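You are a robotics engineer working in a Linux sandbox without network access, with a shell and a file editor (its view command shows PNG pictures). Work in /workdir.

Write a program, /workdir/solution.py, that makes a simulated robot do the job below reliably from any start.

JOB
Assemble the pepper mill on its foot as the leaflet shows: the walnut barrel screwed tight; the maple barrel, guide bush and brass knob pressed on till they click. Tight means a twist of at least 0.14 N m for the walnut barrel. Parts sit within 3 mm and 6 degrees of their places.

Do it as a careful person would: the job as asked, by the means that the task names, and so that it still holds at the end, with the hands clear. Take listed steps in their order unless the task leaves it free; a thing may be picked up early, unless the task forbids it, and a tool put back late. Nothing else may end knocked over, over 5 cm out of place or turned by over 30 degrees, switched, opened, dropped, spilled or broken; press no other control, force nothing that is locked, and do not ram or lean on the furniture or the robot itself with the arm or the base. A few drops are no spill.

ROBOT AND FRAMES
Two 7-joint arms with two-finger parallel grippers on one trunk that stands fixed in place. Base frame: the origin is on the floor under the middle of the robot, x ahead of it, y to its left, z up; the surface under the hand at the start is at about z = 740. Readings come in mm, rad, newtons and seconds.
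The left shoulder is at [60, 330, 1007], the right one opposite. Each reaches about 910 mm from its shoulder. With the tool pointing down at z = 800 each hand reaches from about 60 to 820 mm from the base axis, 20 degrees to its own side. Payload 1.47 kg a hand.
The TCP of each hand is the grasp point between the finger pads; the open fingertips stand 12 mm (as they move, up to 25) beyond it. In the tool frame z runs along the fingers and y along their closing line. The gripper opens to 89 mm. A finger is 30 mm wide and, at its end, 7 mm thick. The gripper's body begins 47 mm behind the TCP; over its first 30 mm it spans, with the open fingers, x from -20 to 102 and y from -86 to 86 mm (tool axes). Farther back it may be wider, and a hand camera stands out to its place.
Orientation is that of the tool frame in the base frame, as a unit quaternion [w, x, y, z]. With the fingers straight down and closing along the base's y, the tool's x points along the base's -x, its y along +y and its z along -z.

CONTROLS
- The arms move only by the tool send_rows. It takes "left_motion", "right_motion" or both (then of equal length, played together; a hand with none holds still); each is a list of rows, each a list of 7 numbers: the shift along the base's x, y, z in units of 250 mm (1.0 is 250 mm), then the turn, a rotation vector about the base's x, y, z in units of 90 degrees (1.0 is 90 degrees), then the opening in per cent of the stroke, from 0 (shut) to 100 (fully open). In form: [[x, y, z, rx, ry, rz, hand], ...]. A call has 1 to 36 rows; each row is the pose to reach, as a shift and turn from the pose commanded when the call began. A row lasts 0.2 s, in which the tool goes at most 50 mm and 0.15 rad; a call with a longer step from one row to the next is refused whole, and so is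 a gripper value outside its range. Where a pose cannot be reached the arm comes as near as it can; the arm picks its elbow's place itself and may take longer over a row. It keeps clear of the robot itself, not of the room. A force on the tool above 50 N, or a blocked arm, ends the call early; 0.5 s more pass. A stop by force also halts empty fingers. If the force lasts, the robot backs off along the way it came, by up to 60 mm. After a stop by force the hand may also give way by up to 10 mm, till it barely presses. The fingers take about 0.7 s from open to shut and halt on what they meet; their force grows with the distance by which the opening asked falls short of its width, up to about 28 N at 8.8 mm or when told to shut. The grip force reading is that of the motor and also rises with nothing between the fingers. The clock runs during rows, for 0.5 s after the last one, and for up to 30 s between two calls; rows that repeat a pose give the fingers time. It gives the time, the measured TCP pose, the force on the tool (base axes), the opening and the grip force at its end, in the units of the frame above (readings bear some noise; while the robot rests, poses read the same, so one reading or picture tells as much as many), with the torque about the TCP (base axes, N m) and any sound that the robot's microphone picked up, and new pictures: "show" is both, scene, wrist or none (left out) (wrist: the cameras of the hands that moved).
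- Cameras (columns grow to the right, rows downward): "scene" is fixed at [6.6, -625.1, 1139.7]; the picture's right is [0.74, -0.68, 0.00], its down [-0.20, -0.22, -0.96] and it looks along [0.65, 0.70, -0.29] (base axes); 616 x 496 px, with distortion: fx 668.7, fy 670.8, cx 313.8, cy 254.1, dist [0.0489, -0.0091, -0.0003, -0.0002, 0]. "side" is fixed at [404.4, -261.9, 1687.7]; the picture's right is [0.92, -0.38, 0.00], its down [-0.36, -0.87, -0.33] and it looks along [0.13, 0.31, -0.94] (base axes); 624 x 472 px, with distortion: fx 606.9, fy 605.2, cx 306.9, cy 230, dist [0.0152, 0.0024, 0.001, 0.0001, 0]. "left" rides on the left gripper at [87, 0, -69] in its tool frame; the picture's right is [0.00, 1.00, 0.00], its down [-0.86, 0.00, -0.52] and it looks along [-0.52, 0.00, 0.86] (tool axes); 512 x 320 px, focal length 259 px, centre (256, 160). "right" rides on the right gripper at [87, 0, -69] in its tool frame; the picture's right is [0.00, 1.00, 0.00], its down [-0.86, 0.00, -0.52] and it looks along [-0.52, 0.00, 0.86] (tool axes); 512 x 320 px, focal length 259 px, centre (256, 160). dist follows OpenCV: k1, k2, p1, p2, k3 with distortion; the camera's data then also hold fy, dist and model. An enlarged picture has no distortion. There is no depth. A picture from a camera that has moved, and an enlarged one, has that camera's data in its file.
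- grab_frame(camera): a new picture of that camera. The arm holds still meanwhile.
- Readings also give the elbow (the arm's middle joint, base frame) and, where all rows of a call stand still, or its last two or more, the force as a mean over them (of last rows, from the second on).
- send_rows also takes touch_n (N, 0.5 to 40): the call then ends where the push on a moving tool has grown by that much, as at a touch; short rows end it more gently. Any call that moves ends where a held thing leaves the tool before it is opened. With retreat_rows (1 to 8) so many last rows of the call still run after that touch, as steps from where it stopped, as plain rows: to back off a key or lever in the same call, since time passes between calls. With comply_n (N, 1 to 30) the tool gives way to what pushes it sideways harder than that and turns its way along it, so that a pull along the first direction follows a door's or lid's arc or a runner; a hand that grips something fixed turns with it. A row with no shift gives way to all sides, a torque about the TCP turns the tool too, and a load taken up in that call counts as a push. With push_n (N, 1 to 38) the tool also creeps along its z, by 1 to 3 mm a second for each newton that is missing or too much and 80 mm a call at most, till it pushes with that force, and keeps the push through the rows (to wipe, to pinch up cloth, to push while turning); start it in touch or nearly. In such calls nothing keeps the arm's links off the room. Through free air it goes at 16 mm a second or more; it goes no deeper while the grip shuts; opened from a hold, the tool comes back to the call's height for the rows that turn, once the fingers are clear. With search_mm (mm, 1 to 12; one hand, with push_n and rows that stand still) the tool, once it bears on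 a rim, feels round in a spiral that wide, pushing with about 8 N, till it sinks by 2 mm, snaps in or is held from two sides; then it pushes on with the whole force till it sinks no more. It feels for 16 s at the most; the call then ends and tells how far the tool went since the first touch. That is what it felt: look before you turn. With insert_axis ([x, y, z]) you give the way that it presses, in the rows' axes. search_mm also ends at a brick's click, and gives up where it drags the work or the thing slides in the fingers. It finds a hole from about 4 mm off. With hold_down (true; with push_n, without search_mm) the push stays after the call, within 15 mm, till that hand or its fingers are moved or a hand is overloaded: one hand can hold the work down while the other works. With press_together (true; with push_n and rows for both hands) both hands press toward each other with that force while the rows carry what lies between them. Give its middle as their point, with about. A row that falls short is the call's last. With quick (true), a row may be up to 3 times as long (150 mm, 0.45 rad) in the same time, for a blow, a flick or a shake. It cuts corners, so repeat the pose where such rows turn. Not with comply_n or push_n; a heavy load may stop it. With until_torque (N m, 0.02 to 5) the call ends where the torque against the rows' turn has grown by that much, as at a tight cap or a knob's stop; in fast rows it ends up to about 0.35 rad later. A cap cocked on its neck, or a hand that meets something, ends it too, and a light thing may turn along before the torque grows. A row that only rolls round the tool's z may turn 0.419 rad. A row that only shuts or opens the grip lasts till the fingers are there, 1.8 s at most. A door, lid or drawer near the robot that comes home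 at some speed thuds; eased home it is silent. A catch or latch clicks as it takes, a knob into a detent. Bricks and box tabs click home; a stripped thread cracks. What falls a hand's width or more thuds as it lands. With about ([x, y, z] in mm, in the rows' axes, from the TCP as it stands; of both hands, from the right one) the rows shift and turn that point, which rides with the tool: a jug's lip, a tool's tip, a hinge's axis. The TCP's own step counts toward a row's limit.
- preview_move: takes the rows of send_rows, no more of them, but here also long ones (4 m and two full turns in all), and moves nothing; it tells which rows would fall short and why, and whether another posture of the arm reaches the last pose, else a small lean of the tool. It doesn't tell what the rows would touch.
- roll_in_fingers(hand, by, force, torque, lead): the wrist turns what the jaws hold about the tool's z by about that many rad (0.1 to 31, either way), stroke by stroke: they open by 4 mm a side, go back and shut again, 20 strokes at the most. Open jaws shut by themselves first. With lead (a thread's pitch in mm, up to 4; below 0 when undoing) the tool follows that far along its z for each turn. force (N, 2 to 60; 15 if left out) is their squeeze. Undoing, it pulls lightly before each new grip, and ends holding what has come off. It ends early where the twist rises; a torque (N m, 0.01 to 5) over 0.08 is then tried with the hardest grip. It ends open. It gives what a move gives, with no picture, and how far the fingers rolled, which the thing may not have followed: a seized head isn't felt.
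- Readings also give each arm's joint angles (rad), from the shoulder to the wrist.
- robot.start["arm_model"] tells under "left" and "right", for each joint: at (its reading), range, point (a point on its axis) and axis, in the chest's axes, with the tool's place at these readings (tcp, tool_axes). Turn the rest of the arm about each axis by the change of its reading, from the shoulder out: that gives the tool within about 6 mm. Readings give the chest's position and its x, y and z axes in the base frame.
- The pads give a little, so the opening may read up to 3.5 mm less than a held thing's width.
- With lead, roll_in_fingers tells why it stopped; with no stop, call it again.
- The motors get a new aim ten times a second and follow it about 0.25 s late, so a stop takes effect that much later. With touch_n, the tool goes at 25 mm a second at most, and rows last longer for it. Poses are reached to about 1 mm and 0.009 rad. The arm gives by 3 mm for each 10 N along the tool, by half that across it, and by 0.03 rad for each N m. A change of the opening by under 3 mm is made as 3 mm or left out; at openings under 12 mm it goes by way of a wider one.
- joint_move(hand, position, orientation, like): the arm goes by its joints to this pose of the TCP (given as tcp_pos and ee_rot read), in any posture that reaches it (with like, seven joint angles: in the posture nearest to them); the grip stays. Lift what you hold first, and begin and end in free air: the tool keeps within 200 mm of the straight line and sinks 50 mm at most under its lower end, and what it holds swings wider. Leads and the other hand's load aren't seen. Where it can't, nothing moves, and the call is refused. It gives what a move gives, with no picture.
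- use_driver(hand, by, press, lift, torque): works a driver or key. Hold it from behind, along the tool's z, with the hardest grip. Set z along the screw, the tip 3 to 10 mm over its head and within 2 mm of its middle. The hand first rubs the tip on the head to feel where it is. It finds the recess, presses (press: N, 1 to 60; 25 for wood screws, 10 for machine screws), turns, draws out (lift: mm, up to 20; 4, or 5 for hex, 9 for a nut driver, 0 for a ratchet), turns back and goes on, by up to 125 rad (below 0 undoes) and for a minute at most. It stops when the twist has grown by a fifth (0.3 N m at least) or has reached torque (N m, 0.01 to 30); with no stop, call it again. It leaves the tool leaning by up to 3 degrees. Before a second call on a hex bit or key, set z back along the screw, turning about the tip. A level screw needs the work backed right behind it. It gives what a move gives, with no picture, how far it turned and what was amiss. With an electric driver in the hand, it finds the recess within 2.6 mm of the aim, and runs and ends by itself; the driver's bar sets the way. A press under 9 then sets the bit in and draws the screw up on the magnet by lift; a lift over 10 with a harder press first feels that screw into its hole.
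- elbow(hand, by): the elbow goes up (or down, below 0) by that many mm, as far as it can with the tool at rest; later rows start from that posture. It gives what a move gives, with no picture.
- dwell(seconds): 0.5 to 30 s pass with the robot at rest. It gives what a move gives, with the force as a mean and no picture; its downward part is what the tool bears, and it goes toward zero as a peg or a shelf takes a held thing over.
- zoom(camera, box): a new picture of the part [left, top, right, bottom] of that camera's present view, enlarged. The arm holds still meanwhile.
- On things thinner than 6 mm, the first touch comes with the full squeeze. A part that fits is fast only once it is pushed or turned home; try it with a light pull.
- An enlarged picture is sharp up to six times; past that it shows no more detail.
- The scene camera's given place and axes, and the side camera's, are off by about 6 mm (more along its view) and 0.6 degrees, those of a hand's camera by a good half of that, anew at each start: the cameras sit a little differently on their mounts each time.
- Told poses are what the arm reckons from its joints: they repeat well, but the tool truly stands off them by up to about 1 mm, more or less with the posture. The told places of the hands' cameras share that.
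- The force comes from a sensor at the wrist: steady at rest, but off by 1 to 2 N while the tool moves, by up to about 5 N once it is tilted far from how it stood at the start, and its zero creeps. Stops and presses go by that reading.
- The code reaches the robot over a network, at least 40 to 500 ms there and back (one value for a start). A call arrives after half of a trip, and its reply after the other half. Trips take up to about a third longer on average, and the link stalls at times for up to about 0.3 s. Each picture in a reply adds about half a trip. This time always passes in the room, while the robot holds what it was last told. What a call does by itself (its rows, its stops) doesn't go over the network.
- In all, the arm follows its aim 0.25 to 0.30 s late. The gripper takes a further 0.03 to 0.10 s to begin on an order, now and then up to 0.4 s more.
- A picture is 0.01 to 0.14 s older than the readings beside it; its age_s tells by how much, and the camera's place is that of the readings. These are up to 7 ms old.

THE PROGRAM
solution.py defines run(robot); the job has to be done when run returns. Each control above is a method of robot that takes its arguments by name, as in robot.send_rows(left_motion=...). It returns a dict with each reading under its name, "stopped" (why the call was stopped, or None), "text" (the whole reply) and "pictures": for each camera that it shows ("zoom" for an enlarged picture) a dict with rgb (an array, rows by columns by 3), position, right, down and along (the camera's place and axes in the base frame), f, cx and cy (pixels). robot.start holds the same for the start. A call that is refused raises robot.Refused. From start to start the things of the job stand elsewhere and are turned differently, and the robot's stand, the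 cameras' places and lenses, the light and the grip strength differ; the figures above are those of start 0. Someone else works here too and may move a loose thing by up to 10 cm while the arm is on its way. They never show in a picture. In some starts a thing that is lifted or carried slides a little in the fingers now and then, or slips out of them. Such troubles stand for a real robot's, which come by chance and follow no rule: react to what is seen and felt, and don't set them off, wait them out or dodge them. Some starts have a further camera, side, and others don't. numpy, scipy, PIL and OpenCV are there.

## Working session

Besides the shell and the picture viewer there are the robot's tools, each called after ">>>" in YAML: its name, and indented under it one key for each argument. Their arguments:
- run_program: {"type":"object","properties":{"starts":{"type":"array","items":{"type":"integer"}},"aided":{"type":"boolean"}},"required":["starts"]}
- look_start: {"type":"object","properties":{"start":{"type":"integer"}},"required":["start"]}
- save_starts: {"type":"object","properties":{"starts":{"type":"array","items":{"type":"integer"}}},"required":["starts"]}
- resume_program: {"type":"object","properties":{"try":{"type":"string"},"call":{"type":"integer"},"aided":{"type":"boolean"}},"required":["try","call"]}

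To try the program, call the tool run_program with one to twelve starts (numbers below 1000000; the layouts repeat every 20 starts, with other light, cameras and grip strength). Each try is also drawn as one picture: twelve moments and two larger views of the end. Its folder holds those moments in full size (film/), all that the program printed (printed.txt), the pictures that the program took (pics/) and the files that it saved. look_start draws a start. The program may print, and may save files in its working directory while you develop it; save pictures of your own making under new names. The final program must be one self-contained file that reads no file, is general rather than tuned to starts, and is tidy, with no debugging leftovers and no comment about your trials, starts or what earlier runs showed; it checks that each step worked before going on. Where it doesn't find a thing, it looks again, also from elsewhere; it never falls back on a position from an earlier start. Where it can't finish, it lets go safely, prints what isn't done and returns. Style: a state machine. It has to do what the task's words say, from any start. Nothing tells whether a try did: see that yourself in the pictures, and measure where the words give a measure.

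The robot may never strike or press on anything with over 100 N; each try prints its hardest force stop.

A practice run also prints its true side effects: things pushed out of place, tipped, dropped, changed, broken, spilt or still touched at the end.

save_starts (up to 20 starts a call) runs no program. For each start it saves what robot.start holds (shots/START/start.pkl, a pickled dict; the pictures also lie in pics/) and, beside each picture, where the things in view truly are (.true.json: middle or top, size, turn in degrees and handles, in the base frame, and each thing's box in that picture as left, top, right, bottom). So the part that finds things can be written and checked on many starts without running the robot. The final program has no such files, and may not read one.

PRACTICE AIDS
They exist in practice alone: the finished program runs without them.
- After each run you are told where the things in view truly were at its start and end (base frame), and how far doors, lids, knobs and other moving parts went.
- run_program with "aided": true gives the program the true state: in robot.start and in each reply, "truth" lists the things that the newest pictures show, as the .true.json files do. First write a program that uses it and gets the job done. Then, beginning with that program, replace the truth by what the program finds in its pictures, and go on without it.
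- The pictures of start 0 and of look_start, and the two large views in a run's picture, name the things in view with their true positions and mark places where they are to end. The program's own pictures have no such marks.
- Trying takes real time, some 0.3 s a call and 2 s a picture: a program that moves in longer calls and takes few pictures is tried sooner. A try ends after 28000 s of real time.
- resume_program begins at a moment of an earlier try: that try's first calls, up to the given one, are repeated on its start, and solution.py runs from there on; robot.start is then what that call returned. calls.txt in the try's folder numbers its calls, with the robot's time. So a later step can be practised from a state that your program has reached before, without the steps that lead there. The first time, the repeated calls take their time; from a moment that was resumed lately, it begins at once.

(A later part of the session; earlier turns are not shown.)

```bash
cd /workdir && cat src/d_survey.py src/e_hand.py
```

```text
# ---------------------------------------------------------------- finding things on the board

def wooden(colours):
    red, green, blue = np.moveaxis(colours, -1, 0)
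    return (abs(red - green - 0.16) < 0.1) & (abs(green - blue - 0.29) < 0.13) & (green > 4.6)


def find_board(views, z):
    """Corners of the largest wooden patch that the views show at height z, or None."""
    cell = 3.0
    grid = np.stack(np.meshgrid(np.arange(100, 1000, cell), np.arange(-700, 700, cell), z, indexing='ij'), -1)[:, :, 0]
    wood = np.zeros(grid.shape[:2], bool)
    for view in views:
        pixels = view.project(grid)
        wood |= view.inside(pixels, 0) & wooden(view.sample(pixels))
    wood = cv2.morphologyEx(wood.astype(np.uint8), cv2.MORPH_OPEN, np.ones((9, 9), np.uint8))
    count, labels, stats, _ = cv2.connectedComponentsWithStats(wood)
    if count < 2 or stats[1:, cv2.CC_STAT_AREA].max() * cell ** 2 < 40000:
        return None
    patch = grid[labels == 1 + stats[1:, cv2.CC_STAT_AREA].argmax()]
    return cv2.boxPoints(cv2.minAreaRect(patch[:, :2].astype(np.float32)))


def depth_inside(corners, point):
    return cv2.pointPolygonTest(corners, (float(point[0]), float(point[1])), True)


def drawn_area(shape, pose, view):
    pixels = view.project(visible_edges(shape, pose, view, 2.0)[0])
    area = np.zeros(view.image.shape[:2], np.uint8)
    if len(pixels) > 2:
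        cv2.fillConvexPoly(area, cv2.convexHull(np.rint(pixels).astype(np.int32)), 1)
    return area.astype(bool)


def tint_of(area, view):
    """Mean colour of an area against the wood: brightness, red over green, green over blue."""
    wood = wooden(view.smooth)
    red, green, blue = view.smooth[area].mean(0) - np.median(view.smooth[wood] if wood.any() else view.smooth[0], 0)
    return np.array([green, red - green, green - blue])


def spot_under(pixel, view, corners):
    """Where a pixel's ray meets the board or, beside it, the table."""
    spot = view.on_level(pixel, BOARD_HEIGHT)
    return spot if depth_inside(corners, spot) > -4 else view.on_level(pixel, TABLE_HEIGHT)


def ways_to_rest(name):
    """The directions that a part's axis may have after a fall."""
    phi = (np.arange(36) + 0.5) * np.pi / 18
    axes = np.vstack([UP, -UP, np.c_[np.cos(phi), np.sin(phi), 0 * phi]])
    return axes[axes[:, 2] > axes[:, 0]] if name in REVERSIBLE else axes


def sightings(shape, tint, view, corners, margin, axes=(UP,)):
    """Poses in which the shape may rest within a margin of the board: (score, pose, area in the picture)."""
    fallen = len(axes) > 1
    size = max(shape.radius, fallen * (shape.top - shape.bottom) / 2)
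    size /= view.mm_per_pixel(view.on_level(view.size / 2, BOARD_HEIGHT))
    coarse, reach = view.halved(int(np.clip(np.log2(size / 11), 0, 1 + fallen))), 24 if fallen else 16
    rough = []
    for cell in product(*(range(reach, length + reach, 2 * reach) for length in coarse.size)):
        spot = spot_under(cell, coarse, corners)
        if depth_inside(corners, spot) > -margin - 1.5 * reach * coarse.mm_per_pixel(spot):
            for axis in axes:
                pixels, normals, length, _ = coarse.trace(*visible_edges(shape, shape.resting(spot, axis), coarse, 2.0))
                scores = coarse.shift_scores(pixels, normals, length, reach)
                rough += [(scores[j, i], cell + np.array([i, j]) - reach, axis) for i, j in peaks(scores, 2)]
    tried, found = [], []
    for _, pixel, axis in sorted(rough, key=lambda item: -item[0]):
        spot = spot_under(pixel, coarse, corners)
        if depth_inside(corners, spot) < -margin or any(np.linalg.norm(spot - a) < 8 and axis @ b > 0.8 for a, b in tried):
            continue
        tried.append((spot, axis))
        sigma = doubt(2.5, 1.5, 0.003) if axis[2] else doubt(3, 1.5, 0.12, 0.04)
        pose, share = locate(shape, view, shape.resting(spot, axis), sigma, thorough=False)
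        area = drawn_area(shape, pose, view)
        if share > 0.3 and area.any():
            miss = (tint_of(area, view) - tint) / [0.18, 0.05, 0.05] if tint is not None else np.zeros(3)
            found.append((share - (0.01 if fallen else 0.025) * (miss ** 2).sum(), pose, area))
        if len(tried) == (16 if fallen else 8):
            break
    return found


def things_in(view, wanted, corners):
    """The best sighting (score, pose) of each wanted (shape, tint) that stands on the board; no two overlap."""
    offers = [(name, *sighting) for name, (shape, tint) in wanted.items()
              for sighting in sightings(shape, tint, view, corners, 15)]
    found, taken = {}, np.zeros(view.image.shape[:2], bool)
    for name, score, pose, area in sorted(offers, key=lambda offer: -offer[1] - 0.04 * np.log(offer[3].sum())):
        if name not in found and score > 0.42 and taken[area].mean() < 0.5:
            found[name] = score, pose
            taken |= area
    return found


# ---------------------------------------------------------------- the hands

CAMERA_PLACE = np.array([86.5, 0.0, -69.5])
CAMERA_AXES = unit(np.array([[0, 1, 0], [-0.857, 0, -0.516], [-0.516, 0, 0.857]]))
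CAMERA_FOCAL, CAMERA_SIZE = 259.0, np.array([512, 320])
STROKE = 88.8
WRIST_BEHIND, WRIST_REACH = 274.0, 690.0    # the wrist's distance from the TCP, and its greatest from the shoulder
TOUCH = 4.0     # N
GIVE = 0.25     # mm that a hand drifts from its shoulder for each mm that it is pressed down
# Edges of a finger that its camera sees, in tool axes from the middle of the pad's end.
FINGER_EDGES = np.array([[(14.87, 2.8, -1.44), (14.87, 6, -1.44)], [(15.87, 6.95, -5), (15.87, 6.95, -16)],
                         [(7.9, 12, -12), (7.9, 13.5, -12)], [(7.92, 13.9, -17), (7.92, 13.9, -30)],
                         [(10, 0.1, -1.44), (-10, 0.1, -1.44)], [(-14.6, 0.1, -6), (-14.6, 0.1, -30)]])
# Boxes (two corners, tool axes) round the gripper's body, the wrist, the plug and the camera.
BODY_BOXES = np.array([[(-25, -52, -140), (25, 52, -47)], [(-45, -45, -260), (45, 45, -125)],
                       [(-56, -18, -119), (-25, 18, -77)], [(25, -14, -100), (98, 14, -62)],
                       [(98, -14, -100), (112, 14, -80)]], float)


class Stuck(Exception):
    """The job cannot go on."""


class Setback(Exception):
    """A step did not work and is to be tried again."""


class Lost(Setback):
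    """A thing is no longer where it was seen."""


def attitude(azimuth, tilt=TILT):
    """The tool pointing down and leaning toward the azimuth (degrees), its camera underneath."""
    return Rotation.from_euler('yz', [-tilt, azimuth], degrees=True).as_matrix() @ np.diag([-1.0, 1, -1])


def heading(rot):
    """Level unit vectors ahead of the tool and to its left."""
    left = unit(rot[:, 1] * [1, 1, 0])
    return np.cross(left, UP), left


def azimuth_of(vector):
    return np.degrees(np.arctan2(vector[1], vector[0]))


def finger_end(opening):
    return np.sqrt(55 ** 2 - (opening / 2 - 8.9) ** 2) - 30


def grip_place(spot, rot, width, grip, back):
    """The TCP that puts the fingers' lowest corner so far over a spot and so far short of it."""
    return spot + grip * UP - back * heading(rot)[0] - rot @ [15, 0, finger_end(width)]


def grasp(name, pose, rot, higher=0.0):
    """The tool's pose, near rot, that grips a part: standing, upside down, or lying along the tool's heading."""
    part, axis = PARTS[name], pose[3:]
    if abs(axis[2]) > 0.7:
        spot, grip = (pose[:3], part.grip) if axis[2] > 0 else (pose[:3] + height_of(name) * axis, 0.5)
        turn = turn_onto(UP, np.sign(axis[2]) * axis)
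        return spot + turn @ grip_place(np.zeros(3), rot, part.width, grip + higher, part.back), turn @ rot
    spot = pose[:3] + axis * max(part.grip + part.back * np.tan(np.radians(TILT)), min(height_of(name) - 5, 9))
    height = spot[2] - shape_of(name).lowest(pose) - 0.7
    if rot[2, 0] < 0.3:
        return spot + 15 * axis - rot @ [0, 0, finger_end(part.width) - min(height, 10)], rot
    return spot - rot @ [min(height / rot[2, 0] - 15, 12), 0, finger_end(part.width)], rot


def finger_boxes(opening):
    y, z = opening / 2, finger_end(opening)
    boxes = np.array([[(-16, y, z - 45), (16, y + 7, z)], [(-8, y + 7, z - 60), (8, y + 14, z - 12)],
                      [(-20, y + 3, -75), (20, 56 + 0.34 * opening, z - 42)]])
    return np.vstack([boxes, np.sort(boxes * [1, -1, 1], 1)])


@lru_cache(maxsize=64)
def hand_points(opening):
    """Points all over the hand, in tool axes."""
    points = []
    for low, high in np.vstack([finger_boxes(opening), BODY_BOXES]):
        grid = np.stack(np.meshgrid(*[np.linspace(a, b, int((b - a) / 7) + 2) for a, b in zip(low, high)]), -1)
        points.append(grid[((grid == low) | (grid == high)).any(-1)])
    return np.vstack(points)


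def part_points(name, pose):
    """Points all over a part, the shaft's stub included."""
    outline = np.array([(3, -7)] * (name == 'shaft') + OUTLINES[name])
    r, z = np.linspace(outline[:-1], outline[1:], 8).reshape(-1, 2).T
    rings = [np.c_[r * np.cos(phi), r * np.sin(phi), z] for phi in np.arange(8) * np.pi / 4]
    return np.vstack(rings) @ lean(pose).T + pose[:3]


class Fingers(Shape):
    """The fingers as a shape to fit, in tool axes."""
    radius, bottom, top, rough = 40, 10, 10, 0.06

    def __init__(self, opening):
        ends = FINGER_EDGES + [0, opening / 2, finger_end(opening)]
        ends = np.vstack([ends, ends * [1, -1, 1]])
        self.points = np.linspace(ends[:, 0], ends[:, 1], 10).reshape(-1, 3)
        self.tangents = np.tile(unit(ends[:, 1] - ends[:, 0]), (10, 1))

    def edges(self, eye, step):
        return self.points, self.tangents


class Hand:
    """One arm with its gripper and camera. pos and rot are measured, aim and aim_rot commanded."""

    def __init__(self, robot, side):
        self.robot, self.side, self.sign = robot, side, 1 if side == 'left' else -1
        self.shoulder = np.array([60, 330 * self.sign, 1007])
        self.eye, self.axes = CAMERA_PLACE, CAMERA_AXES
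        self.bias = np.zeros(3)
        self.load = None
        self.clicks = 0
        self.shove = np.zeros(3)    # the sideways force felt in pushes
        self.read(robot.start)
        self.aim, self.aim_rot, self.asked = self.pos, self.rot, self.opening

    def read(self, reply):
        self.pos = np.array(reply[self.side + '_tcp_pos']) + self.bias
        self.rot = Rotation.from_quat(np.roll(reply[self.side + '_ee_rot'], -1)).as_matrix()
        self.opening = reply[self.side + '_opening']
        self.joints = reply[self.side + '_joint angles']
        self.force = np.array(reply[self.side + '_wrist_force'])
        self.torque = np.array(reply[self.side + '_ft_torque'])
        self.listen(reply)

    def listen(self, reply):
        heard = ' '.join(line for line in (reply.get('text') or '').splitlines() if line.startswith('heard'))
        self.clicks += 'snap' in heard or 'click' in heard

    def plane(self, point):
        """Azimuth of the arm's plane: from the shoulder to a point."""
        return azimuth_of(point - self.shoulder)

    def azimuth(self):
        return azimuth_of(heading(self.aim_rot)[0])

    def turn(self, pos, rot):
        """How far the tool's heading is turned inward from the arm's plane. The last joint stops short of 0 and 360."""
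        return self.sign * (azimuth_of(heading(rot)[0]) - self.plane(pos)) % 360

    def attitude(self, place, turn, tilt=TILT):
        return attitude(self.plane(place) + self.sign * turn, tilt)

    def downward(self, place):
        """Pointing down, with the camera looking as nearly ahead as the last joint allows."""
        return self.attitude(place, max(25, -self.sign * self.plane(place)), 0)

    def strain(self, pos, rot):
        """By how much a pose, or the way up from it, is beyond what the arm does well."""
        wrist, turn = pos - WRIST_BEHIND * rot[:, 2], abs(self.turn(pos, rot) - 180)
        least, most = (0, 155) if abs(rot[2, 0]) < 0.3 else (90, 165) if rot[2, 0] < 0 else (35, 105)
        return max(0, least - turn, turn - most, abs(wrist[1]) - 430, 200 - np.linalg.norm(wrist - self.shoulder),
                   np.linalg.norm(wrist + 200 * UP - self.shoulder) - WRIST_REACH)

    def stroke_about(self, axis):
        """The highest and lowest azimuth that the hand, turned outward, reaches round an upright axis."""
        distance, behind = np.linalg.norm((axis - self.shoulder)[:2]), WRIST_BEHIND * np.sin(np.radians(TILT))
        cos = (distance ** 2 + behind ** 2 - WRIST_REACH ** 2) / (2 * distance * behind)
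        offsets = np.array([22, np.degrees(np.arccos(np.clip(cos, 0, 0.5)))])
        return sorted(np.clip(self.plane(axis) - self.sign * offsets, -125, 125), reverse=True)

    def send(self, shifts, turns=None, pressing=False, **options):
        """Play rows of shifts and turns. Tells whether the call was stopped."""
        turns = np.zeros_like(shifts) if turns is None else turns
        rows = np.c_[shifts / 250, turns / (np.pi / 2), np.full(len(shifts), min(100 * self.asked / STROKE, 100))]
        reply = self.robot.send_rows(**{self.side + '_motion': rows.tolist()}, **options)
        if not self.load and 'left the tool' in (reply['stopped'] or ''):
            reply = self.robot.send_rows(**{self.side + '_motion': rows.tolist()}, **options)
        self.read(reply)
        self.aim, self.aim_rot = self.aim + shifts[-1], turn_by(turns[-1]) @ self.aim_rot
        if reply['stopped'] or not pressing:
            gain = 1 if reply['stopped'] or np.linalg.norm(self.pos - self.aim) > 3 else 0.25
            self.aim = self.aim + gain * (self.pos - self.aim)
            self.aim_rot = turn_by(gain * Rotation.from_matrix(self.rot @ self.aim_rot.T).as_rotvec()) @ self.aim_rot
        if self.load and self.is_empty(self.load[0]):
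            title, self.load = PARTS[self.load[0]].title, None
            raise Lost(f'the {title} slipped out of the fingers')
        return bool(reply['stopped'])

    def is_empty(self, name):
        """Whether the fingers have shut further than the part would let them."""
        return self.opening < max(PARTS[name].width - 4.5, self.asked + 0.8)

    def move(self, pos, rot=None, **options):
        """Go straight to a pose, easing in and out."""
        rot = self.aim_rot if rot is None else rot
        for _ in range(4):
            shift, turn = pos - self.aim, Rotation.from_matrix(rot @ self.aim_rot.T).as_rotvec()
            if np.linalg.norm(shift) < 0.3 and np.linalg.norm(turn) < 0.003:
                return
            count = int(max(np.linalg.norm(shift) / (20 if self.load else 28), np.linalg.norm(turn) / 0.085)) + 2
            share = (1 - np.cos(np.pi * np.arange(1, min(count, 36) + 1) / min(count, 36)))[:, None] / 2
            share *= min(1, 36 / count)
            if self.send(share * shift, share * turn, **options):
                raise Setback(f'something is in the way of the {self.side} hand')
            if count <= 36 and np.linalg.norm(pos - self.pos) < 2.5:
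                return
        raise Setback(f'the {self.side} hand cannot reach its place')

    def sink(self, pos, pace):
        """Go to a place at so many mm a row, or till the hand touches. Tells whether it touched."""
        count = min(int(np.linalg.norm(pos - self.aim) / pace) + 1, 36)
        return self.send(np.arange(1, count + 1)[:, None] / count * (pos - self.aim), touch_n=TOUCH)

    def circle(self, axis, angle, down, pace, **options):
        """Turn about an upright axis at so many rad a row, sinking on the way. Tells whether it was stopped."""
        count = int(abs(angle) / pace) + 1
        share, arm = np.arange(1, count + 1)[:, None] / count, self.aim - axis
        return self.send(Rotation.from_rotvec(share * angle * UP).apply(arm) - arm - share * down * UP,
                         share * angle * UP, **options)

    def stand(self):
        """Rest for a steady reading."""
        self.send(np.zeros((3, 3)), pressing=True)

    def push(self, force, depth):
        """Press straight down to a force, a depth or a little past a click, and ease off. Tells how far it sank."""
        self.stand()
        start, zero, clicks = self.pos, self.force, self.clicks
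        outward = unit((start - self.shoulder) * [1, 1, 0])
        for _ in range(30):
            felt, drift = self.force - zero, self.pos - start
            self.shove = self.shove + felt * [1, 1, 0]
            if self.clicks > clicks:
                force, clicks = min(force, felt[2] + 6), self.clicks
            if felt[2] > force - 0.5 or -drift[2] > depth:
                break
            step = np.clip((force - felt[2]) / 3, 1, 4)
            sideways = (0.15 * felt - 0.4 * drift) * [1, 1, 0] - GIVE * step * outward
            if self.send(np.array([[0.5], [1], [1], [1]]) * (sideways - step * UP), pressing=True):
                break
        sunk = start[2] - self.pos[2]
        self.send(np.arange(1, 5)[:, None] / 4 * (start - (sunk - 0.3) * UP - self.aim))
        return sunk

    def grip(self, opening):
        self.asked = min(opening, STROKE)
        self.send(np.zeros((3, 3)))

    def swing(self, rot):
        """Go by the joints to an attitude at the same place, in the posture that has the elbow up."""
        wrist = self.aim - WRIST_BEHIND * rot[:, 2]
        like = [-self.sign * np.radians(self.plane(wrist)), 0.2, 0, 1.9, 0, 1, np.radians(self.turn(self.aim, rot) - 180)]
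        self.read(self.robot.joint_move(hand=self.side, position=self.aim.tolist(), like=like,
                                        orientation=np.roll(Rotation.from_matrix(rot).as_quat(), 1).tolist()))
        self.aim, self.aim_rot = self.pos, self.rot

    def settle(self, rot):
        """Bring the elbow back up if it has wandered, and if the arm can do that here."""
        if abs(self.joints[2]) > 0.5:
            with suppress(self.robot.Refused):
                self.swing(rot)

    def hold(self, name, pose):
        """Note where a part with that pose sits in the tool."""
        self.load = name, (pose[:3] - self.pos) @ self.rot, pose[3:] @ self.rot

    def load_pose(self):
        return pose_of(self.pos + self.rot @ self.load[1], self.rot @ self.load[2])

    def carrying(self, pose, rot):
        """The tool's pose, near rot, that gives the load a pose."""
        rot = turn_onto(rot @ self.load[2], pose[3:]) @ rot
        return pose[:3] - rot @ self.load[1], rot

    def points(self):
        """Points of the hand and its load, in tool axes."""
        points = hand_points(max(self.opening, self.asked))
        return np.vstack([points, part_points(self.load[0], pose_of(*self.load[1:]))]) if self.load else points

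    def picture(self, box):
        """An enlarged picture, as a view in tool axes. Its camera's place tells the hand's pose best."""
        reply = self.robot.zoom(camera=self.side, box=[int(round(edge)) for edge in box])
        self.listen(reply)
        picture = reply['pictures']['zoom']
        self.rot = Rotation.from_matrix(np.array([picture[key] for key in ('right', 'down', 'along')]).T
                                        @ CAMERA_AXES).as_matrix()
        pos = picture['position'] - self.rot @ CAMERA_PLACE
        change = 0.5 * (pos - self.pos)
        self.pos, self.bias, self.aim = pos, self.bias + change, self.aim + 0.5 * change
        image = np.log(picture['rgb'].astype(np.float32) + 40)
        return View(image, self.eye, self.axes, picture['f'], (picture['cx'] - 0.5, picture['cy'] - 0.5))

    def look(self, points=None, margin=0):
        """A view in the base frame, enlarged on the points and a margin round them."""
        middle, half = CAMERA_SIZE / 2, CAMERA_SIZE / 2
        if points is not None:
            seen = ((points - self.pos) @ self.rot - self.eye) @ self.axes.T
            pixels = np.vstack([CAMERA_FOCAL * (seen[:, :2] + side) / np.maximum(seen[:, 2:], 20) for side in (-margin, margin)])
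            low, high = (np.clip(edge + middle, 0, CAMERA_SIZE) for edge in (pixels.min(0), pixels.max(0)))
            half = half * np.clip(((high - low) / CAMERA_SIZE).max(), 1 / 6, 1)
            middle = np.clip((low + high) / 2, half, CAMERA_SIZE - half)
        view = self.picture(np.r_[middle - half, middle + half])
        pos, rot, boxes = self.pos, self.rot, finger_boxes(self.opening) + [[-0.7], [0.7]]

        def blocked(places):
            way = ((places - pos) @ rot - self.eye)[:, None, None]
            crossings = (boxes - self.eye) / np.where(way == 0, 1e-9, way)
            enter, leave = crossings.min(2).max(2), crossings.max(2).min(2)
            return ((enter < leave) & (enter < 1) & (leave > 0)).any(1)
        return View(view.image, pos + rot @ self.eye, self.axes @ rot.T, view.focal, view.centre, blocked)

    def calibrate_place(self):
        """Find where the camera sits from how it sees the fingers. Tells whether it saw them."""
        view = self.picture([106, 132, 406, 320])
        fits = [locate(Fingers(self.opening), view, pose_of(depth * self.axes[2]), doubt(4, 4, 1e-5))
                for depth in (-6, 0, 6)]
        pose, share = max(fits, key=lambda fit: fit[1])
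        if share > 0.55:
            self.eye = self.eye - pose[:3]
        return share > 0.55

    def calibrate_turn(self, sights):
        """Find how the camera is turned from sights of one thing, all taken in one attitude. Gives its place."""
        rows = [sight.weight @ np.c_[np.eye(3), np.cross(np.eye(3), sight.pose[:3] - sight.eye)] for sight in sights]
        rows = np.vstack(rows + [np.c_[np.zeros((3, 3)), np.eye(3) / 0.008]])
        sides = np.hstack([sight.weight @ sight.pose[:3] for sight in sights] + [np.zeros(3)])
        answer = np.linalg.lstsq(rows, sides, rcond=None)[0]
        if abs(rows @ answer - sides).max() > 4:
            raise Lost('the mill foot was moved')
        turn, tips = turn_by(answer[3:] @ self.rot).T, np.array([0, 0, 15.0])
        eye, self.axes = tips + turn.T @ (self.eye - tips), self.axes @ turn
        self.eye, shift = eye, self.rot @ (eye - self.eye)
        return answer[:3] + shift
```

```bash
cd /workdir && cat src/f_job.py
```

```text
# ---------------------------------------------------------------- sights

Sight = namedtuple('Sight', 'eye pose weight')


def sight_of(name, shape, view, mean, sigma):
    """Find a shape near a pose. A picture tells its direction well and, by its size, its distance roughly."""
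    pose, share = locate(shape, view, mean, sigma)
    if share < 0.45:
        raise Lost(f'the {PARTS[name].title} is not where it should be')
    ray = pose[:3] + lean(pose)[:, 2] * (shape.top + shape.bottom) / 2 - view.eye
    along, distance = np.outer(unit(ray), unit(ray)), np.linalg.norm(ray)
    across_error, along_error = 0.03 + 0.0008 * distance, distance * (0.002 + shape.rough / shape.radius)
    return Sight(view.eye, pose, (np.eye(3) - along) / across_error + along / along_error)


def crossing(sights, mean, sigma):
    """The place that suits the sights and a first guess best. Older sights count if they agree with the last."""
    last = sights[-1]
    sights = [s for s in sights if np.linalg.norm(np.cross(s.pose[:3] - last.pose[:3], unit(last.pose[:3] - last.eye))) < 3]
    rows = np.vstack([s.weight for s in sights] + [np.diag(1 / np.array(sigma))])
    sides = np.hstack([s.weight @ s.pose[:3] for s in sights] + [mean / sigma])
    return np.linalg.lstsq(rows, sides, rcond=None)[0]


def height_of(name):
    return max(z for _, z in OUTLINES[name])


# ---------------------------------------------------------------- the job

SCREWING_JOINTS = {'left': [0.3, 0.7, -0.2, 1.5, 0.6, 0.8, 1.6], 'right': [0.3, 0.8, 0.2, 1.4, 0.6, 0.9, 1.4]}
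MOST_SETBACKS = 6


class Job:
    """The state machine. Each state is a method that returns the next one, or None at the end."""

    def __init__(self, robot):
        self.robot = robot
        self.hands = Hand(robot, 'left'), Hand(robot, 'right')
        self.hand = self.hands[0]       # the one at work
        self.uncalibrated = list(self.hands)
        self.corners = self.middle = None
        self.places = {}                # undersides of the foot and of the loose parts
        self.built = {'foot': 0}        # heights of the parts in the mill
        self.setbacks = Counter()
        self.lost = True                # whether the board has to be looked over
        self.begin_part()

    def begin_part(self):
        self.name = next((name for name in PARTS if name not in self.built), None)
        self.part = PARTS.get(self.name)
        self.in_mill = self.tight = False
        self.target = None              # where the part's underside is to go next
        self.gap = 0.0                  # how far it stands over its place
        self.presses = 0
        for hand in self.hands:
            hand.clicks = 0

    def run(self):
        state = self.find_board
        while state:
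            try:
                state = state()
            except (Setback, self.robot.Refused) as trouble:
                print(f'Setback: {trouble}')
                self.setbacks[self.name] += 1
                self.lost = self.lost or isinstance(trouble, Lost)
                state = self.recover if self.setbacks[self.name] <= MOST_SETBACKS else self.give_up
            except Stuck as trouble:
                print(f'Stuck: {trouble}')
                state = self.give_up

    # ------------------------------------------------------------ what is known

    @property
    def mill(self):
        return self.places['foot']

    def other(self, hand):
        return self.hands[hand is self.hands[0]]

    def heights(self):
        """Of all parts in the mill, with the present one if it has been let go there."""
        return {**self.built, self.name: self.part.home + self.gap} if self.in_mill else self.built

    def stack_below(self, height):
        """The mill so far, to be fitted over a stretch up to a height, or up to the foot's rim."""
        return stack_of(self.built, (height - 45, max(height, height_of('foot')) + 0.5))

    def room(self, points, without):
        """The least distance from the points to the things on the board, taken as upright cylinders."""
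        standing = [(name, place) for name, place in self.places.items() if name not in ('foot', without)]
        standing += [(name, self.mill + height * UP) for name, height in self.built.items() if name != without]
        posts = np.array([(*place[:2], shape_of(name).radius, place[2] + height_of(name)) for name, place in standing])
        beside = np.linalg.norm(points[:, None, :2] - posts[:, :2], axis=2) - posts[:, 2]
        return np.maximum(beside, points[:, 2:] - posts[:, 3]).min() if len(posts) else np.inf

    def best_approach(self, name, place, hands, offsets, tilt=TILT):
        """The hand and attitude with the most room at a thing; offsets from the arm's plane, the easiest first."""
        part, options = PARTS[name], []
        for hand in hands:
            for rank, offset in enumerate(offsets):
                rot = attitude(hand.plane(place) + hand.sign * offset, tilt)
                points = hand_points(part.width + 18) @ rot.T + grip_place(place, rot, part.width, part.grip, part.back)
                room = min(self.room(points - depth * rot[:, 2], name) for depth in (0, 25, 50, 75))
                reach = np.linalg.norm((place - hand.shoulder)[:2])
                options.append((min(room, 14) - 0.5 * rank - 0.02 * reach - 0.2 * max(reach - 740, 0), hand, rot))
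        return max(options, key=lambda option: option[0])[1:]

    # ------------------------------------------------------------ ways of moving

    def overhead(self, hand, pos, rot):
        """The place over pos where the hand and its load pass over everything."""
        lowest = (hand.points(hand.opening) @ rot[2]).min()
        return np.r_[pos[:2], max(pos[2], BOARD_HEIGHT + ROD_TOP + 18 - lowest)]

    def travel(self, hand, pos, rot):
        """Rise, go over the top of everything and come down at a pose."""
        hand.move(self.overhead(hand, hand.aim, hand.aim_rot))
        over = self.overhead(hand, pos, rot)
        hand.move(over, rot)
        if over[2] > pos[2] + 1:
            hand.move(pos, rot, touch_n=TOUCH + 1)

    def parking_place(self, hand):
        return np.array([min(self.middle[0] - 110, 420), self.middle[1] + 300 * hand.sign, 1030])

    def park(self, hand):
        """Take a hand out of the way, in its usual posture."""
        place = self.parking_place(hand)
        usual, screwing = (attitude(hand.plane(place) + hand.sign * offset) for offset in (45, -55))
        if np.linalg.norm(hand.aim - place) > 30:
            self.travel(hand, place, usual if hand.usual_joints is None else screwing)
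        if hand.usual_joints is not None:
            hand.swing(place, usual, hand.usual_joints)
            hand.usual_joints = None

    def work_with(self, hand):
        """Give the room over the board to one hand."""
        for other in self.hands:
            if other is not hand or other.usual_joints is not None:
                self.park(other)
        self.hand = hand

    def take(self, hand, name, shape, place, rot, higher=0.0):
        """Close in on a thing, looking at it on the way, and shut the fingers on it. Gives where it stood."""
        part, level, sights = PARTS[name], place[2], []

        def grip_at(spot):
            return grip_place(spot, rot, part.width, part.grip + higher, part.back)

        def look(spread):
            view = hand.look(shape.hull(pose_of(place)), 4 + 2 * spread)
            sights.append(sight_of(name, shape, view, pose_of(place), [spread, spread, 0.8, 0.005, 0.005]))
            return crossing(sights, np.r_[place[:2], level], [30, 30, 0.7])

        hand.asked = part.width + 18
        self.travel(hand, self.overhead(hand, grip_at(place) - 110 * heading(rot)[0], rot), rot)
        place = look(6)
        hand.move(grip_at(place) - 70 * rot[:, 2], rot, touch_n=TOUCH + 1)
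        place = look(3)
        hand.move(grip_at(place) - 4 * rot[:, 2], rot, touch_n=TOUCH + 1)
        place = look(2)
        if hand.sink(grip_at(place), 1.5):
            hand.move(hand.aim + 0.8 * UP)
        hand.grip(0)
        if not -4 < hand.opening - part.width < 2:
            raise Lost(f'the fingers missed the {part.title}')
        return place

    def let_go(self, hand, width):
        """Open the fingers and draw back along them."""
        hand.load = None
        hand.grip(width + 13)
        hand.move(hand.aim - 65 * hand.aim_rot[:, 2])

    def see_load(self, view):
        """Note where the part now sits in the fingers."""
        shape, before = shape_of(self.name), self.hand.load_pose()
        sight = sight_of(self.name, shape, view, before, [1.5, 1.5, 1.5, 0.04, 0.04])
        doubt = 0.1 if self.name in DOMED else 0.02 + 2 * shape.rough / shape.radius
        turned = np.linalg.norm(sight.pose[3:] - before[3:]) > doubt
        if not turned:
            sight = sight_of(self.name, shape, view, before, [1.5, 1.5, 1.5, 1e-4, 1e-4])
        slid = turned or abs(sight.pose[2] - before[2]) > 1
        place = crossing([sight], before[:3], np.full(3, 2.0 if slid else 0.45))
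        self.hand.hold(self.name, np.r_[place, sight.pose[3:]])

    # ------------------------------------------------------------ states

    def find_board(self):
        views = []
        for station in (None, (330, 140), (480, 200), (400, 420)):
            for hand in self.hands:
                if station:
                    hand.move(np.array([station[0], station[1] * hand.sign, 1090]), attitude(0, 0))
                views.append(hand.look())
            self.corners = find_board(views, BOARD_HEIGHT)
            if self.corners is not None and cv2.contourArea(self.corners) > 105000:
                self.middle = self.corners.mean(0).astype(float)
                return self.find_fingers
        raise Stuck('the board is not to be seen')

    def find_fingers(self):
        for hand in self.hands:
            self.work_with(hand)
            hand.asked = 50
            for dx, dy in ((-180, 30), (-160, 110), (-210, -30)):
                self.travel(hand, np.r_[self.middle + [dx, dy * hand.sign], 965], attitude(0, 0))
                if hand.calibrate_place():
                    break
            else:
                raise Stuck(f'the {hand.side} camera does not show its fingers')
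        return self.survey

    def survey(self):
        """Look over the board with the free hands till the mill and the next part are found."""
        top = max(height + height_of(name) for name, height in self.heights().items() if name != 'shaft')
        wanted = {name: (shape_of(name), PARTS[name].tint) for name in PARTS if name not in self.heights()}
        wanted['foot'] = stack_of(self.heights(), (0, top)), PARTS['foot'].tint if top < 30 else None
        needed = {'foot'} if self.in_mill or any(hand.load for hand in self.hands) else {'foot', self.name}
        found = {}
        for dx, dy in ((-90, 110), (-50, 10), (-130, 170)):
            for hand in sorted((hand for hand in self.hands if not hand.load), key=lambda hand: hand is not self.hand):
                self.work_with(hand)
                centre = self.middle + [0, dy * hand.sign]
                self.travel(hand, np.r_[centre + [dx, 0], 1030], attitude(0, 0))
                view = hand.look(np.array([[*centre + (x, y), BOARD_HEIGHT + 0.25 * (x + 140)]
                                           for x in (-140, 140) for y in (-170, 170)]))
                for name, (score, place) in things_in(view, wanted, self.corners, BOARD_HEIGHT, 15).items():
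                    score -= 0.001 * abs(place[1] - centre[1])
                    if score > found.get(name, (0,))[0]:
                        found[name] = score, place
            if needed <= found.keys():
                self.places = {name: np.r_[place[:2], BOARD_HEIGHT] for name, (_, place) in found.items()}
                self.lost = False
                return self.calibrate
        raise Stuck(' and '.join(f'the {PARTS[name].title}' for name in needed - found.keys()) + ' cannot be found')

    def calibrate(self):
        """Let each camera see the foot from four places, to learn how it is turned on its mount."""
        rot, shape = attitude(0, 10), shape_of('foot')
        while self.uncalibrated:
            hand, sights = self.uncalibrated[-1], []
            self.work_with(hand)
            for offset in ((-250, 0, 360), (-195, 80, 285), (-195, -80, 285), (-170, 0, 270)):
                hand.move(self.mill + offset - rot @ hand.eye, rot)
                view = hand.look(shape.hull(pose_of(self.mill)), 14)
                sights.append(sight_of('foot', shape, view, pose_of(self.mill), [5, 5, 3, 0.004, 0.004]))
            self.places['foot'] = np.r_[hand.calibrate_turn(sights)[:2], BOARD_HEIGHT]
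            self.uncalibrated.pop()
        if self.in_mill:
            return self.return_to_mill
        return self.carry if any(hand.load for hand in self.hands) else self.pick

    def pick(self):
        if self.name not in self.places:
            return self.survey
        hand, rot = self.best_approach(self.name, self.places[self.name], self.hands, (45, 35, 55, 27, 65, 75, 85))
        self.work_with(hand)
        self.places[self.name] = self.take(hand, self.name, shape_of(self.name), self.places[self.name], rot)
        hand.hold(self.name, pose_of(self.places[self.name]))
        hand.move(hand.aim + 15 * UP)
        return self.carry

    def carry(self):
        """Bring the part over the mill and find, from two sides and then from close by, where it has to enter."""
        hand = next(hand for hand in self.hands if hand.load)
        self.work_with(hand)
        on_rod = self.part.entry == ROD_TOP
        rot = self.attitude_at_mill(hand)
        ahead, left = heading(rot)
        if on_rod:
            shape = stack_of({name: height - ROD_TOP for name, height in self.built.items()}, (-30, 0))
            origin, entry, tilt = self.mill + ROD_TOP * UP, 0, 0.03
        else:
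            shape, origin, entry, tilt = self.stack_below(self.part.entry), self.mill, self.part.entry, 0.004
        level, sights = origin[2], []

        def look(spread, others):
            view = hand.look(np.vstack([shape.hull(pose_of(origin)), *others]), 3 + 2 * spread)
            if others:
                self.see_load(view)
            view = view.behind(shape_of(self.name), hand.load_pose())
            sights.append(sight_of('foot', shape, view, pose_of(origin), [spread, spread, 0.8, tilt, tilt]))
            return crossing(sights, np.r_[origin[:2], level], [30, 30, 0.7])

        for side in (1, -1):
            stand = side * 40 * left if on_rod else side * 70 * left - 100 * ahead
            self.travel(hand, *hand.carrying(self.mill + (ROD_TOP + 27) * UP + stand, rot))
            origin = look(5 if side > 0 else 3, [])
        self.travel(hand, *hand.carrying(origin + (entry + 12) * UP, rot))
        for _ in range(3):
            origin = look(1.5, [shape_of(self.name).hull(hand.load_pose())])
            self.target = origin + entry * UP
            miss = hand.load_pose() - pose_of(self.target)
            hand.move(*hand.carrying(self.target + 6 * UP, rot))
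            if np.linalg.norm(miss[:2]) < 1.2 and np.linalg.norm(miss[3:]) < 0.015:
                break
        if not on_rod:
            self.places['foot'] = origin
        return self.lower

    def attitude_at_mill(self, hand):
        offsets = (45, 35, 55, 27, 65, 75)
        options = []
        for rank, offset in enumerate(offsets):
            rot = attitude(hand.plane(self.mill) + hand.sign * offset)
            pos = grip_place(self.mill + self.part.home * UP, rot, self.part.width, self.part.grip, self.part.back)
            points = hand_points(self.part.width + 13) @ rot.T + pos
            points = points[np.linalg.norm(points[:, :2] - self.mill[:2], axis=1) > 45]
            options.append((min(self.room(points, self.name), 14) - 0.5 * rank, rot))
        return max(options, key=lambda option: option[0])[1]

    def lower(self):
        """Feel the part into its place, slowly where it enters and where it lands, and let go."""
        hand, part = self.hand, self.part
        level = self.target[2] - part.entry

        def height():
            return hand.load_pose()[2] - level

        def down_to(goal, pace):
            for _ in range(3):
                if height() < max(goal + 0.7, part.rest + 1.5):
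                    return True
                touched = hand.sink(np.r_[hand.aim[:2], hand.pos[2] + max(goal, part.rest - 2) - height()], pace)
                if touched and height() > part.rest + 1.5 and hand.push(7, 3) < 1:
                    break
            return False

        landed = down_to(part.entry - 6, 1.2) and down_to(part.rest + 10, 5.0) and down_to(part.rest - 2, 1.5)
        if landed and part.rest > part.home + 5:
            hand.push(10, 3)
        if not landed and height() > part.entry - 2.5:
            hand.move(hand.aim + 12 * UP)
            raise Setback(f'the {part.title} did not enter')
        self.in_mill, self.gap = True, max(height(), part.home) - part.home
        self.let_go(hand, part.width)
        return self.check

    def return_to_mill(self):
        hand = min(self.hands, key=lambda hand: np.linalg.norm(self.mill - hand.shoulder))
        self.work_with(hand)
        rot, part = self.attitude_at_mill(hand), self.part
        hand.asked = part.width + 13
        self.travel(hand, grip_place(self.mill + part.home * UP, rot, part.width, part.grip, part.back) - 65 * rot[:, 2], rot)
        return self.check

    def check(self):
        """See how the part sits on the mill, and choose what it still needs."""
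        name, part, hand = self.name, self.part, self.hand
        shape, below = shape_of(name), self.stack_below(part.home)
        home = pose_of(self.mill + part.home * UP)
        view = hand.look(np.vstack([shape.hull(home), below.hull(pose_of(self.mill))]), 8)
        sight = sight_of('foot', below, view.behind(shape, home), pose_of(self.mill), [2.5, 2.5, 0.6, 0.004, 0.004])
        self.places['foot'] = np.r_[sight.pose[:2], BOARD_HEIGHT]
        home = pose_of(sight.pose[:3] + part.home * UP)
        self.in_mill = False
        pose = sight_of(name, shape, view.behind(below, sight.pose), home, [0.3, 0.3, 4, 0.05, 0.05]).pose
        self.in_mill, self.gap = True, pose[2] - home[2]
        self.places.pop(name, None)
        seated = self.gap < 1.8 and (name in DOMED or np.linalg.norm(pose[3:]) < np.radians(4.5))
        if name == 'walnut':
            if not (seated and self.tight):
                return self.hold_mill
        elif not seated or (part.clicks and not any(hand.clicks for hand in self.hands) and self.presses < 2):
            return self.press
        self.built[name] = part.home
        self.begin_part()
        return self.pick if self.name else self.finish

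    def press(self):
        """Set the fingertips on the part's top, either side of the shaft, and press it home."""
        hand, part = self.hand, self.part
        self.presses += 1
        if self.presses > 3 or part.straddle is None:
            raise Stuck(f'the {part.title} does not go home')
        rot, top = hand.aim_rot, self.mill + (part.home + self.gap + height_of(self.name)) * UP
        hand.grip(part.straddle)
        hand.move(grip_place(top, rot, part.straddle, 5, 0), rot, touch_n=TOUCH)
        if hand.sink(hand.aim - (10 + max(self.gap, 0)) * UP, 1.2):
            hand.push(HARDEST_PRESS if part.clicks else 10, 5 + max(self.gap, 0))
        hand.move(hand.aim + 5 * UP)
        hand.asked = part.width + 13
        hand.move(grip_place(self.mill + part.home * UP, rot, part.width, part.grip, part.back) - 65 * rot[:, 2])
        return self.check

    def hold_mill(self):
        """For screwing, the hands face each other: the farther one takes the foot, the nearer one the barrel's neck."""
        self.presses += 1
        if self.presses > 3:
            raise Stuck('the walnut barrel does not come tight')
        for hand in self.hands:
            self.park(hand)
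        for hand in self.hands:
            place, joints = self.parking_place(hand), hand.joints
            hand.swing(place, attitude(hand.plane(place) - 55 * hand.sign), SCREWING_JOINTS[hand.side])
            hand.usual_joints = joints
        self.hand, holder = sorted(self.hands, key=lambda hand: np.linalg.norm(self.mill - hand.shoulder))
        _, rot = self.best_approach('foot', self.mill, [holder], (-57, -47, -67, -37, -77), 42)
        shape = stack_of(self.heights(), (0, 60))
        self.places['foot'] = self.take(holder, 'foot', shape, self.mill, rot)
        rot, shape = attitude(self.hand.plane(self.mill) - 45 * self.hand.sign), Shape([OUTLINES['walnut']], (15, 70))
        self.target = self.take(self.hand, 'walnut', shape, self.mill + (self.part.home + self.gap) * UP, rot, 2.5)
        return self.screw

    def screw(self):
        """Turn the barrel clockwise, stroke by stroke, till it is tight."""
        turner, axis, drop = self.hand, self.target, 0.0
        first, last = turner.stroke_about(axis)
        arm = (turner.aim - axis) @ turner.aim_rot
        turns = (self.part.rest - self.part.home) / PITCH + 1
        for _ in range(int(turns * 360 / (first - last)) + 2):
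            sweep = np.radians(turner.azimuth() - last)
            down = np.clip(self.gap - drop, 0, PITCH * sweep / (2 * np.pi))
            self.tight = turner.circle(axis, -sweep, down, 0.075, until_torque=0.14) and self.tighten()
            if self.tight:
                break
            drop += down
            turner.grip(self.part.width + 11)
            turner.circle(axis, np.radians(first - turner.azimuth()), 0, 0.12)
            turner.move(axis + attitude(first) @ arm - drop * UP, attitude(first))
            turner.grip(0)
        self.let_go(turner, self.part.width)
        self.let_go(self.other(turner), PARTS['foot'].width)
        return self.check

    def twist(self):
        """The clockwise torque on the barrel, as both wrists feel it."""
        reply, felt = self.robot.dwell(seconds=0.8), []
        for hand in (self.hand, self.other(self.hand)):
            hand.read(reply)
            felt.append(hand.torque[2] + np.cross(hand.pos - self.target, hand.force)[2] / 1000)
        return (felt[0] - felt[1]) / 2

    def tighten(self):
        """Creep on from a fresh grip. Tells whether the twist rose to what is needed."""
        self.hand.grip(self.part.width + 11)
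        free = self.twist()
        self.hand.grip(0)
        for _ in range(10):
            self.hand.circle(self.target, -0.025, 0, 0.02, pressing=True)
            if self.twist() - free > TIGHT:
                return True
        return False

    def recover(self):
        """Get both hands clear, keeping hold of a part that is still in the fingers, and look afresh."""
        for hand in self.hands:
            if not hand.load and self.overhead(hand, hand.aim, hand.aim_rot)[2] > hand.aim[2] + 25:
                self.let_go(hand, max(hand.opening, self.part.width if self.part else 0))
        if self.middle is None:
            return self.find_board
        if not self.name:
            return self.finish
        return self.survey if self.lost else self.calibrate

    def finish(self):
        for hand in self.hands:
            self.park(hand)

    def give_up(self):
        """Put down what is held, take the hands away and tell what is left."""
        try:
            for hand in self.hands:
                if hand.load:
                    place = self.places.get(self.name, np.r_[self.middle - [90, 0], BOARD_HEIGHT])
                    self.work_with(hand)
                    pos, rot = hand.carrying(place, attitude(hand.plane(place) + 45 * hand.sign))
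                    self.travel(hand, pos + 10 * UP, rot)
                    hand.sink(pos - 2 * UP, 1.5)
                    self.let_go(hand, self.part.width)
            if self.middle is not None:
                self.recover()
                self.finish()
        except (Setback, self.robot.Refused) as trouble:
            print(f'The hands are not clear: {trouble}')
        print('Not done: ' + ', '.join(part.title for name, part in PARTS.items() if name not in self.built))


def run(robot):
    Job(robot).run()
```

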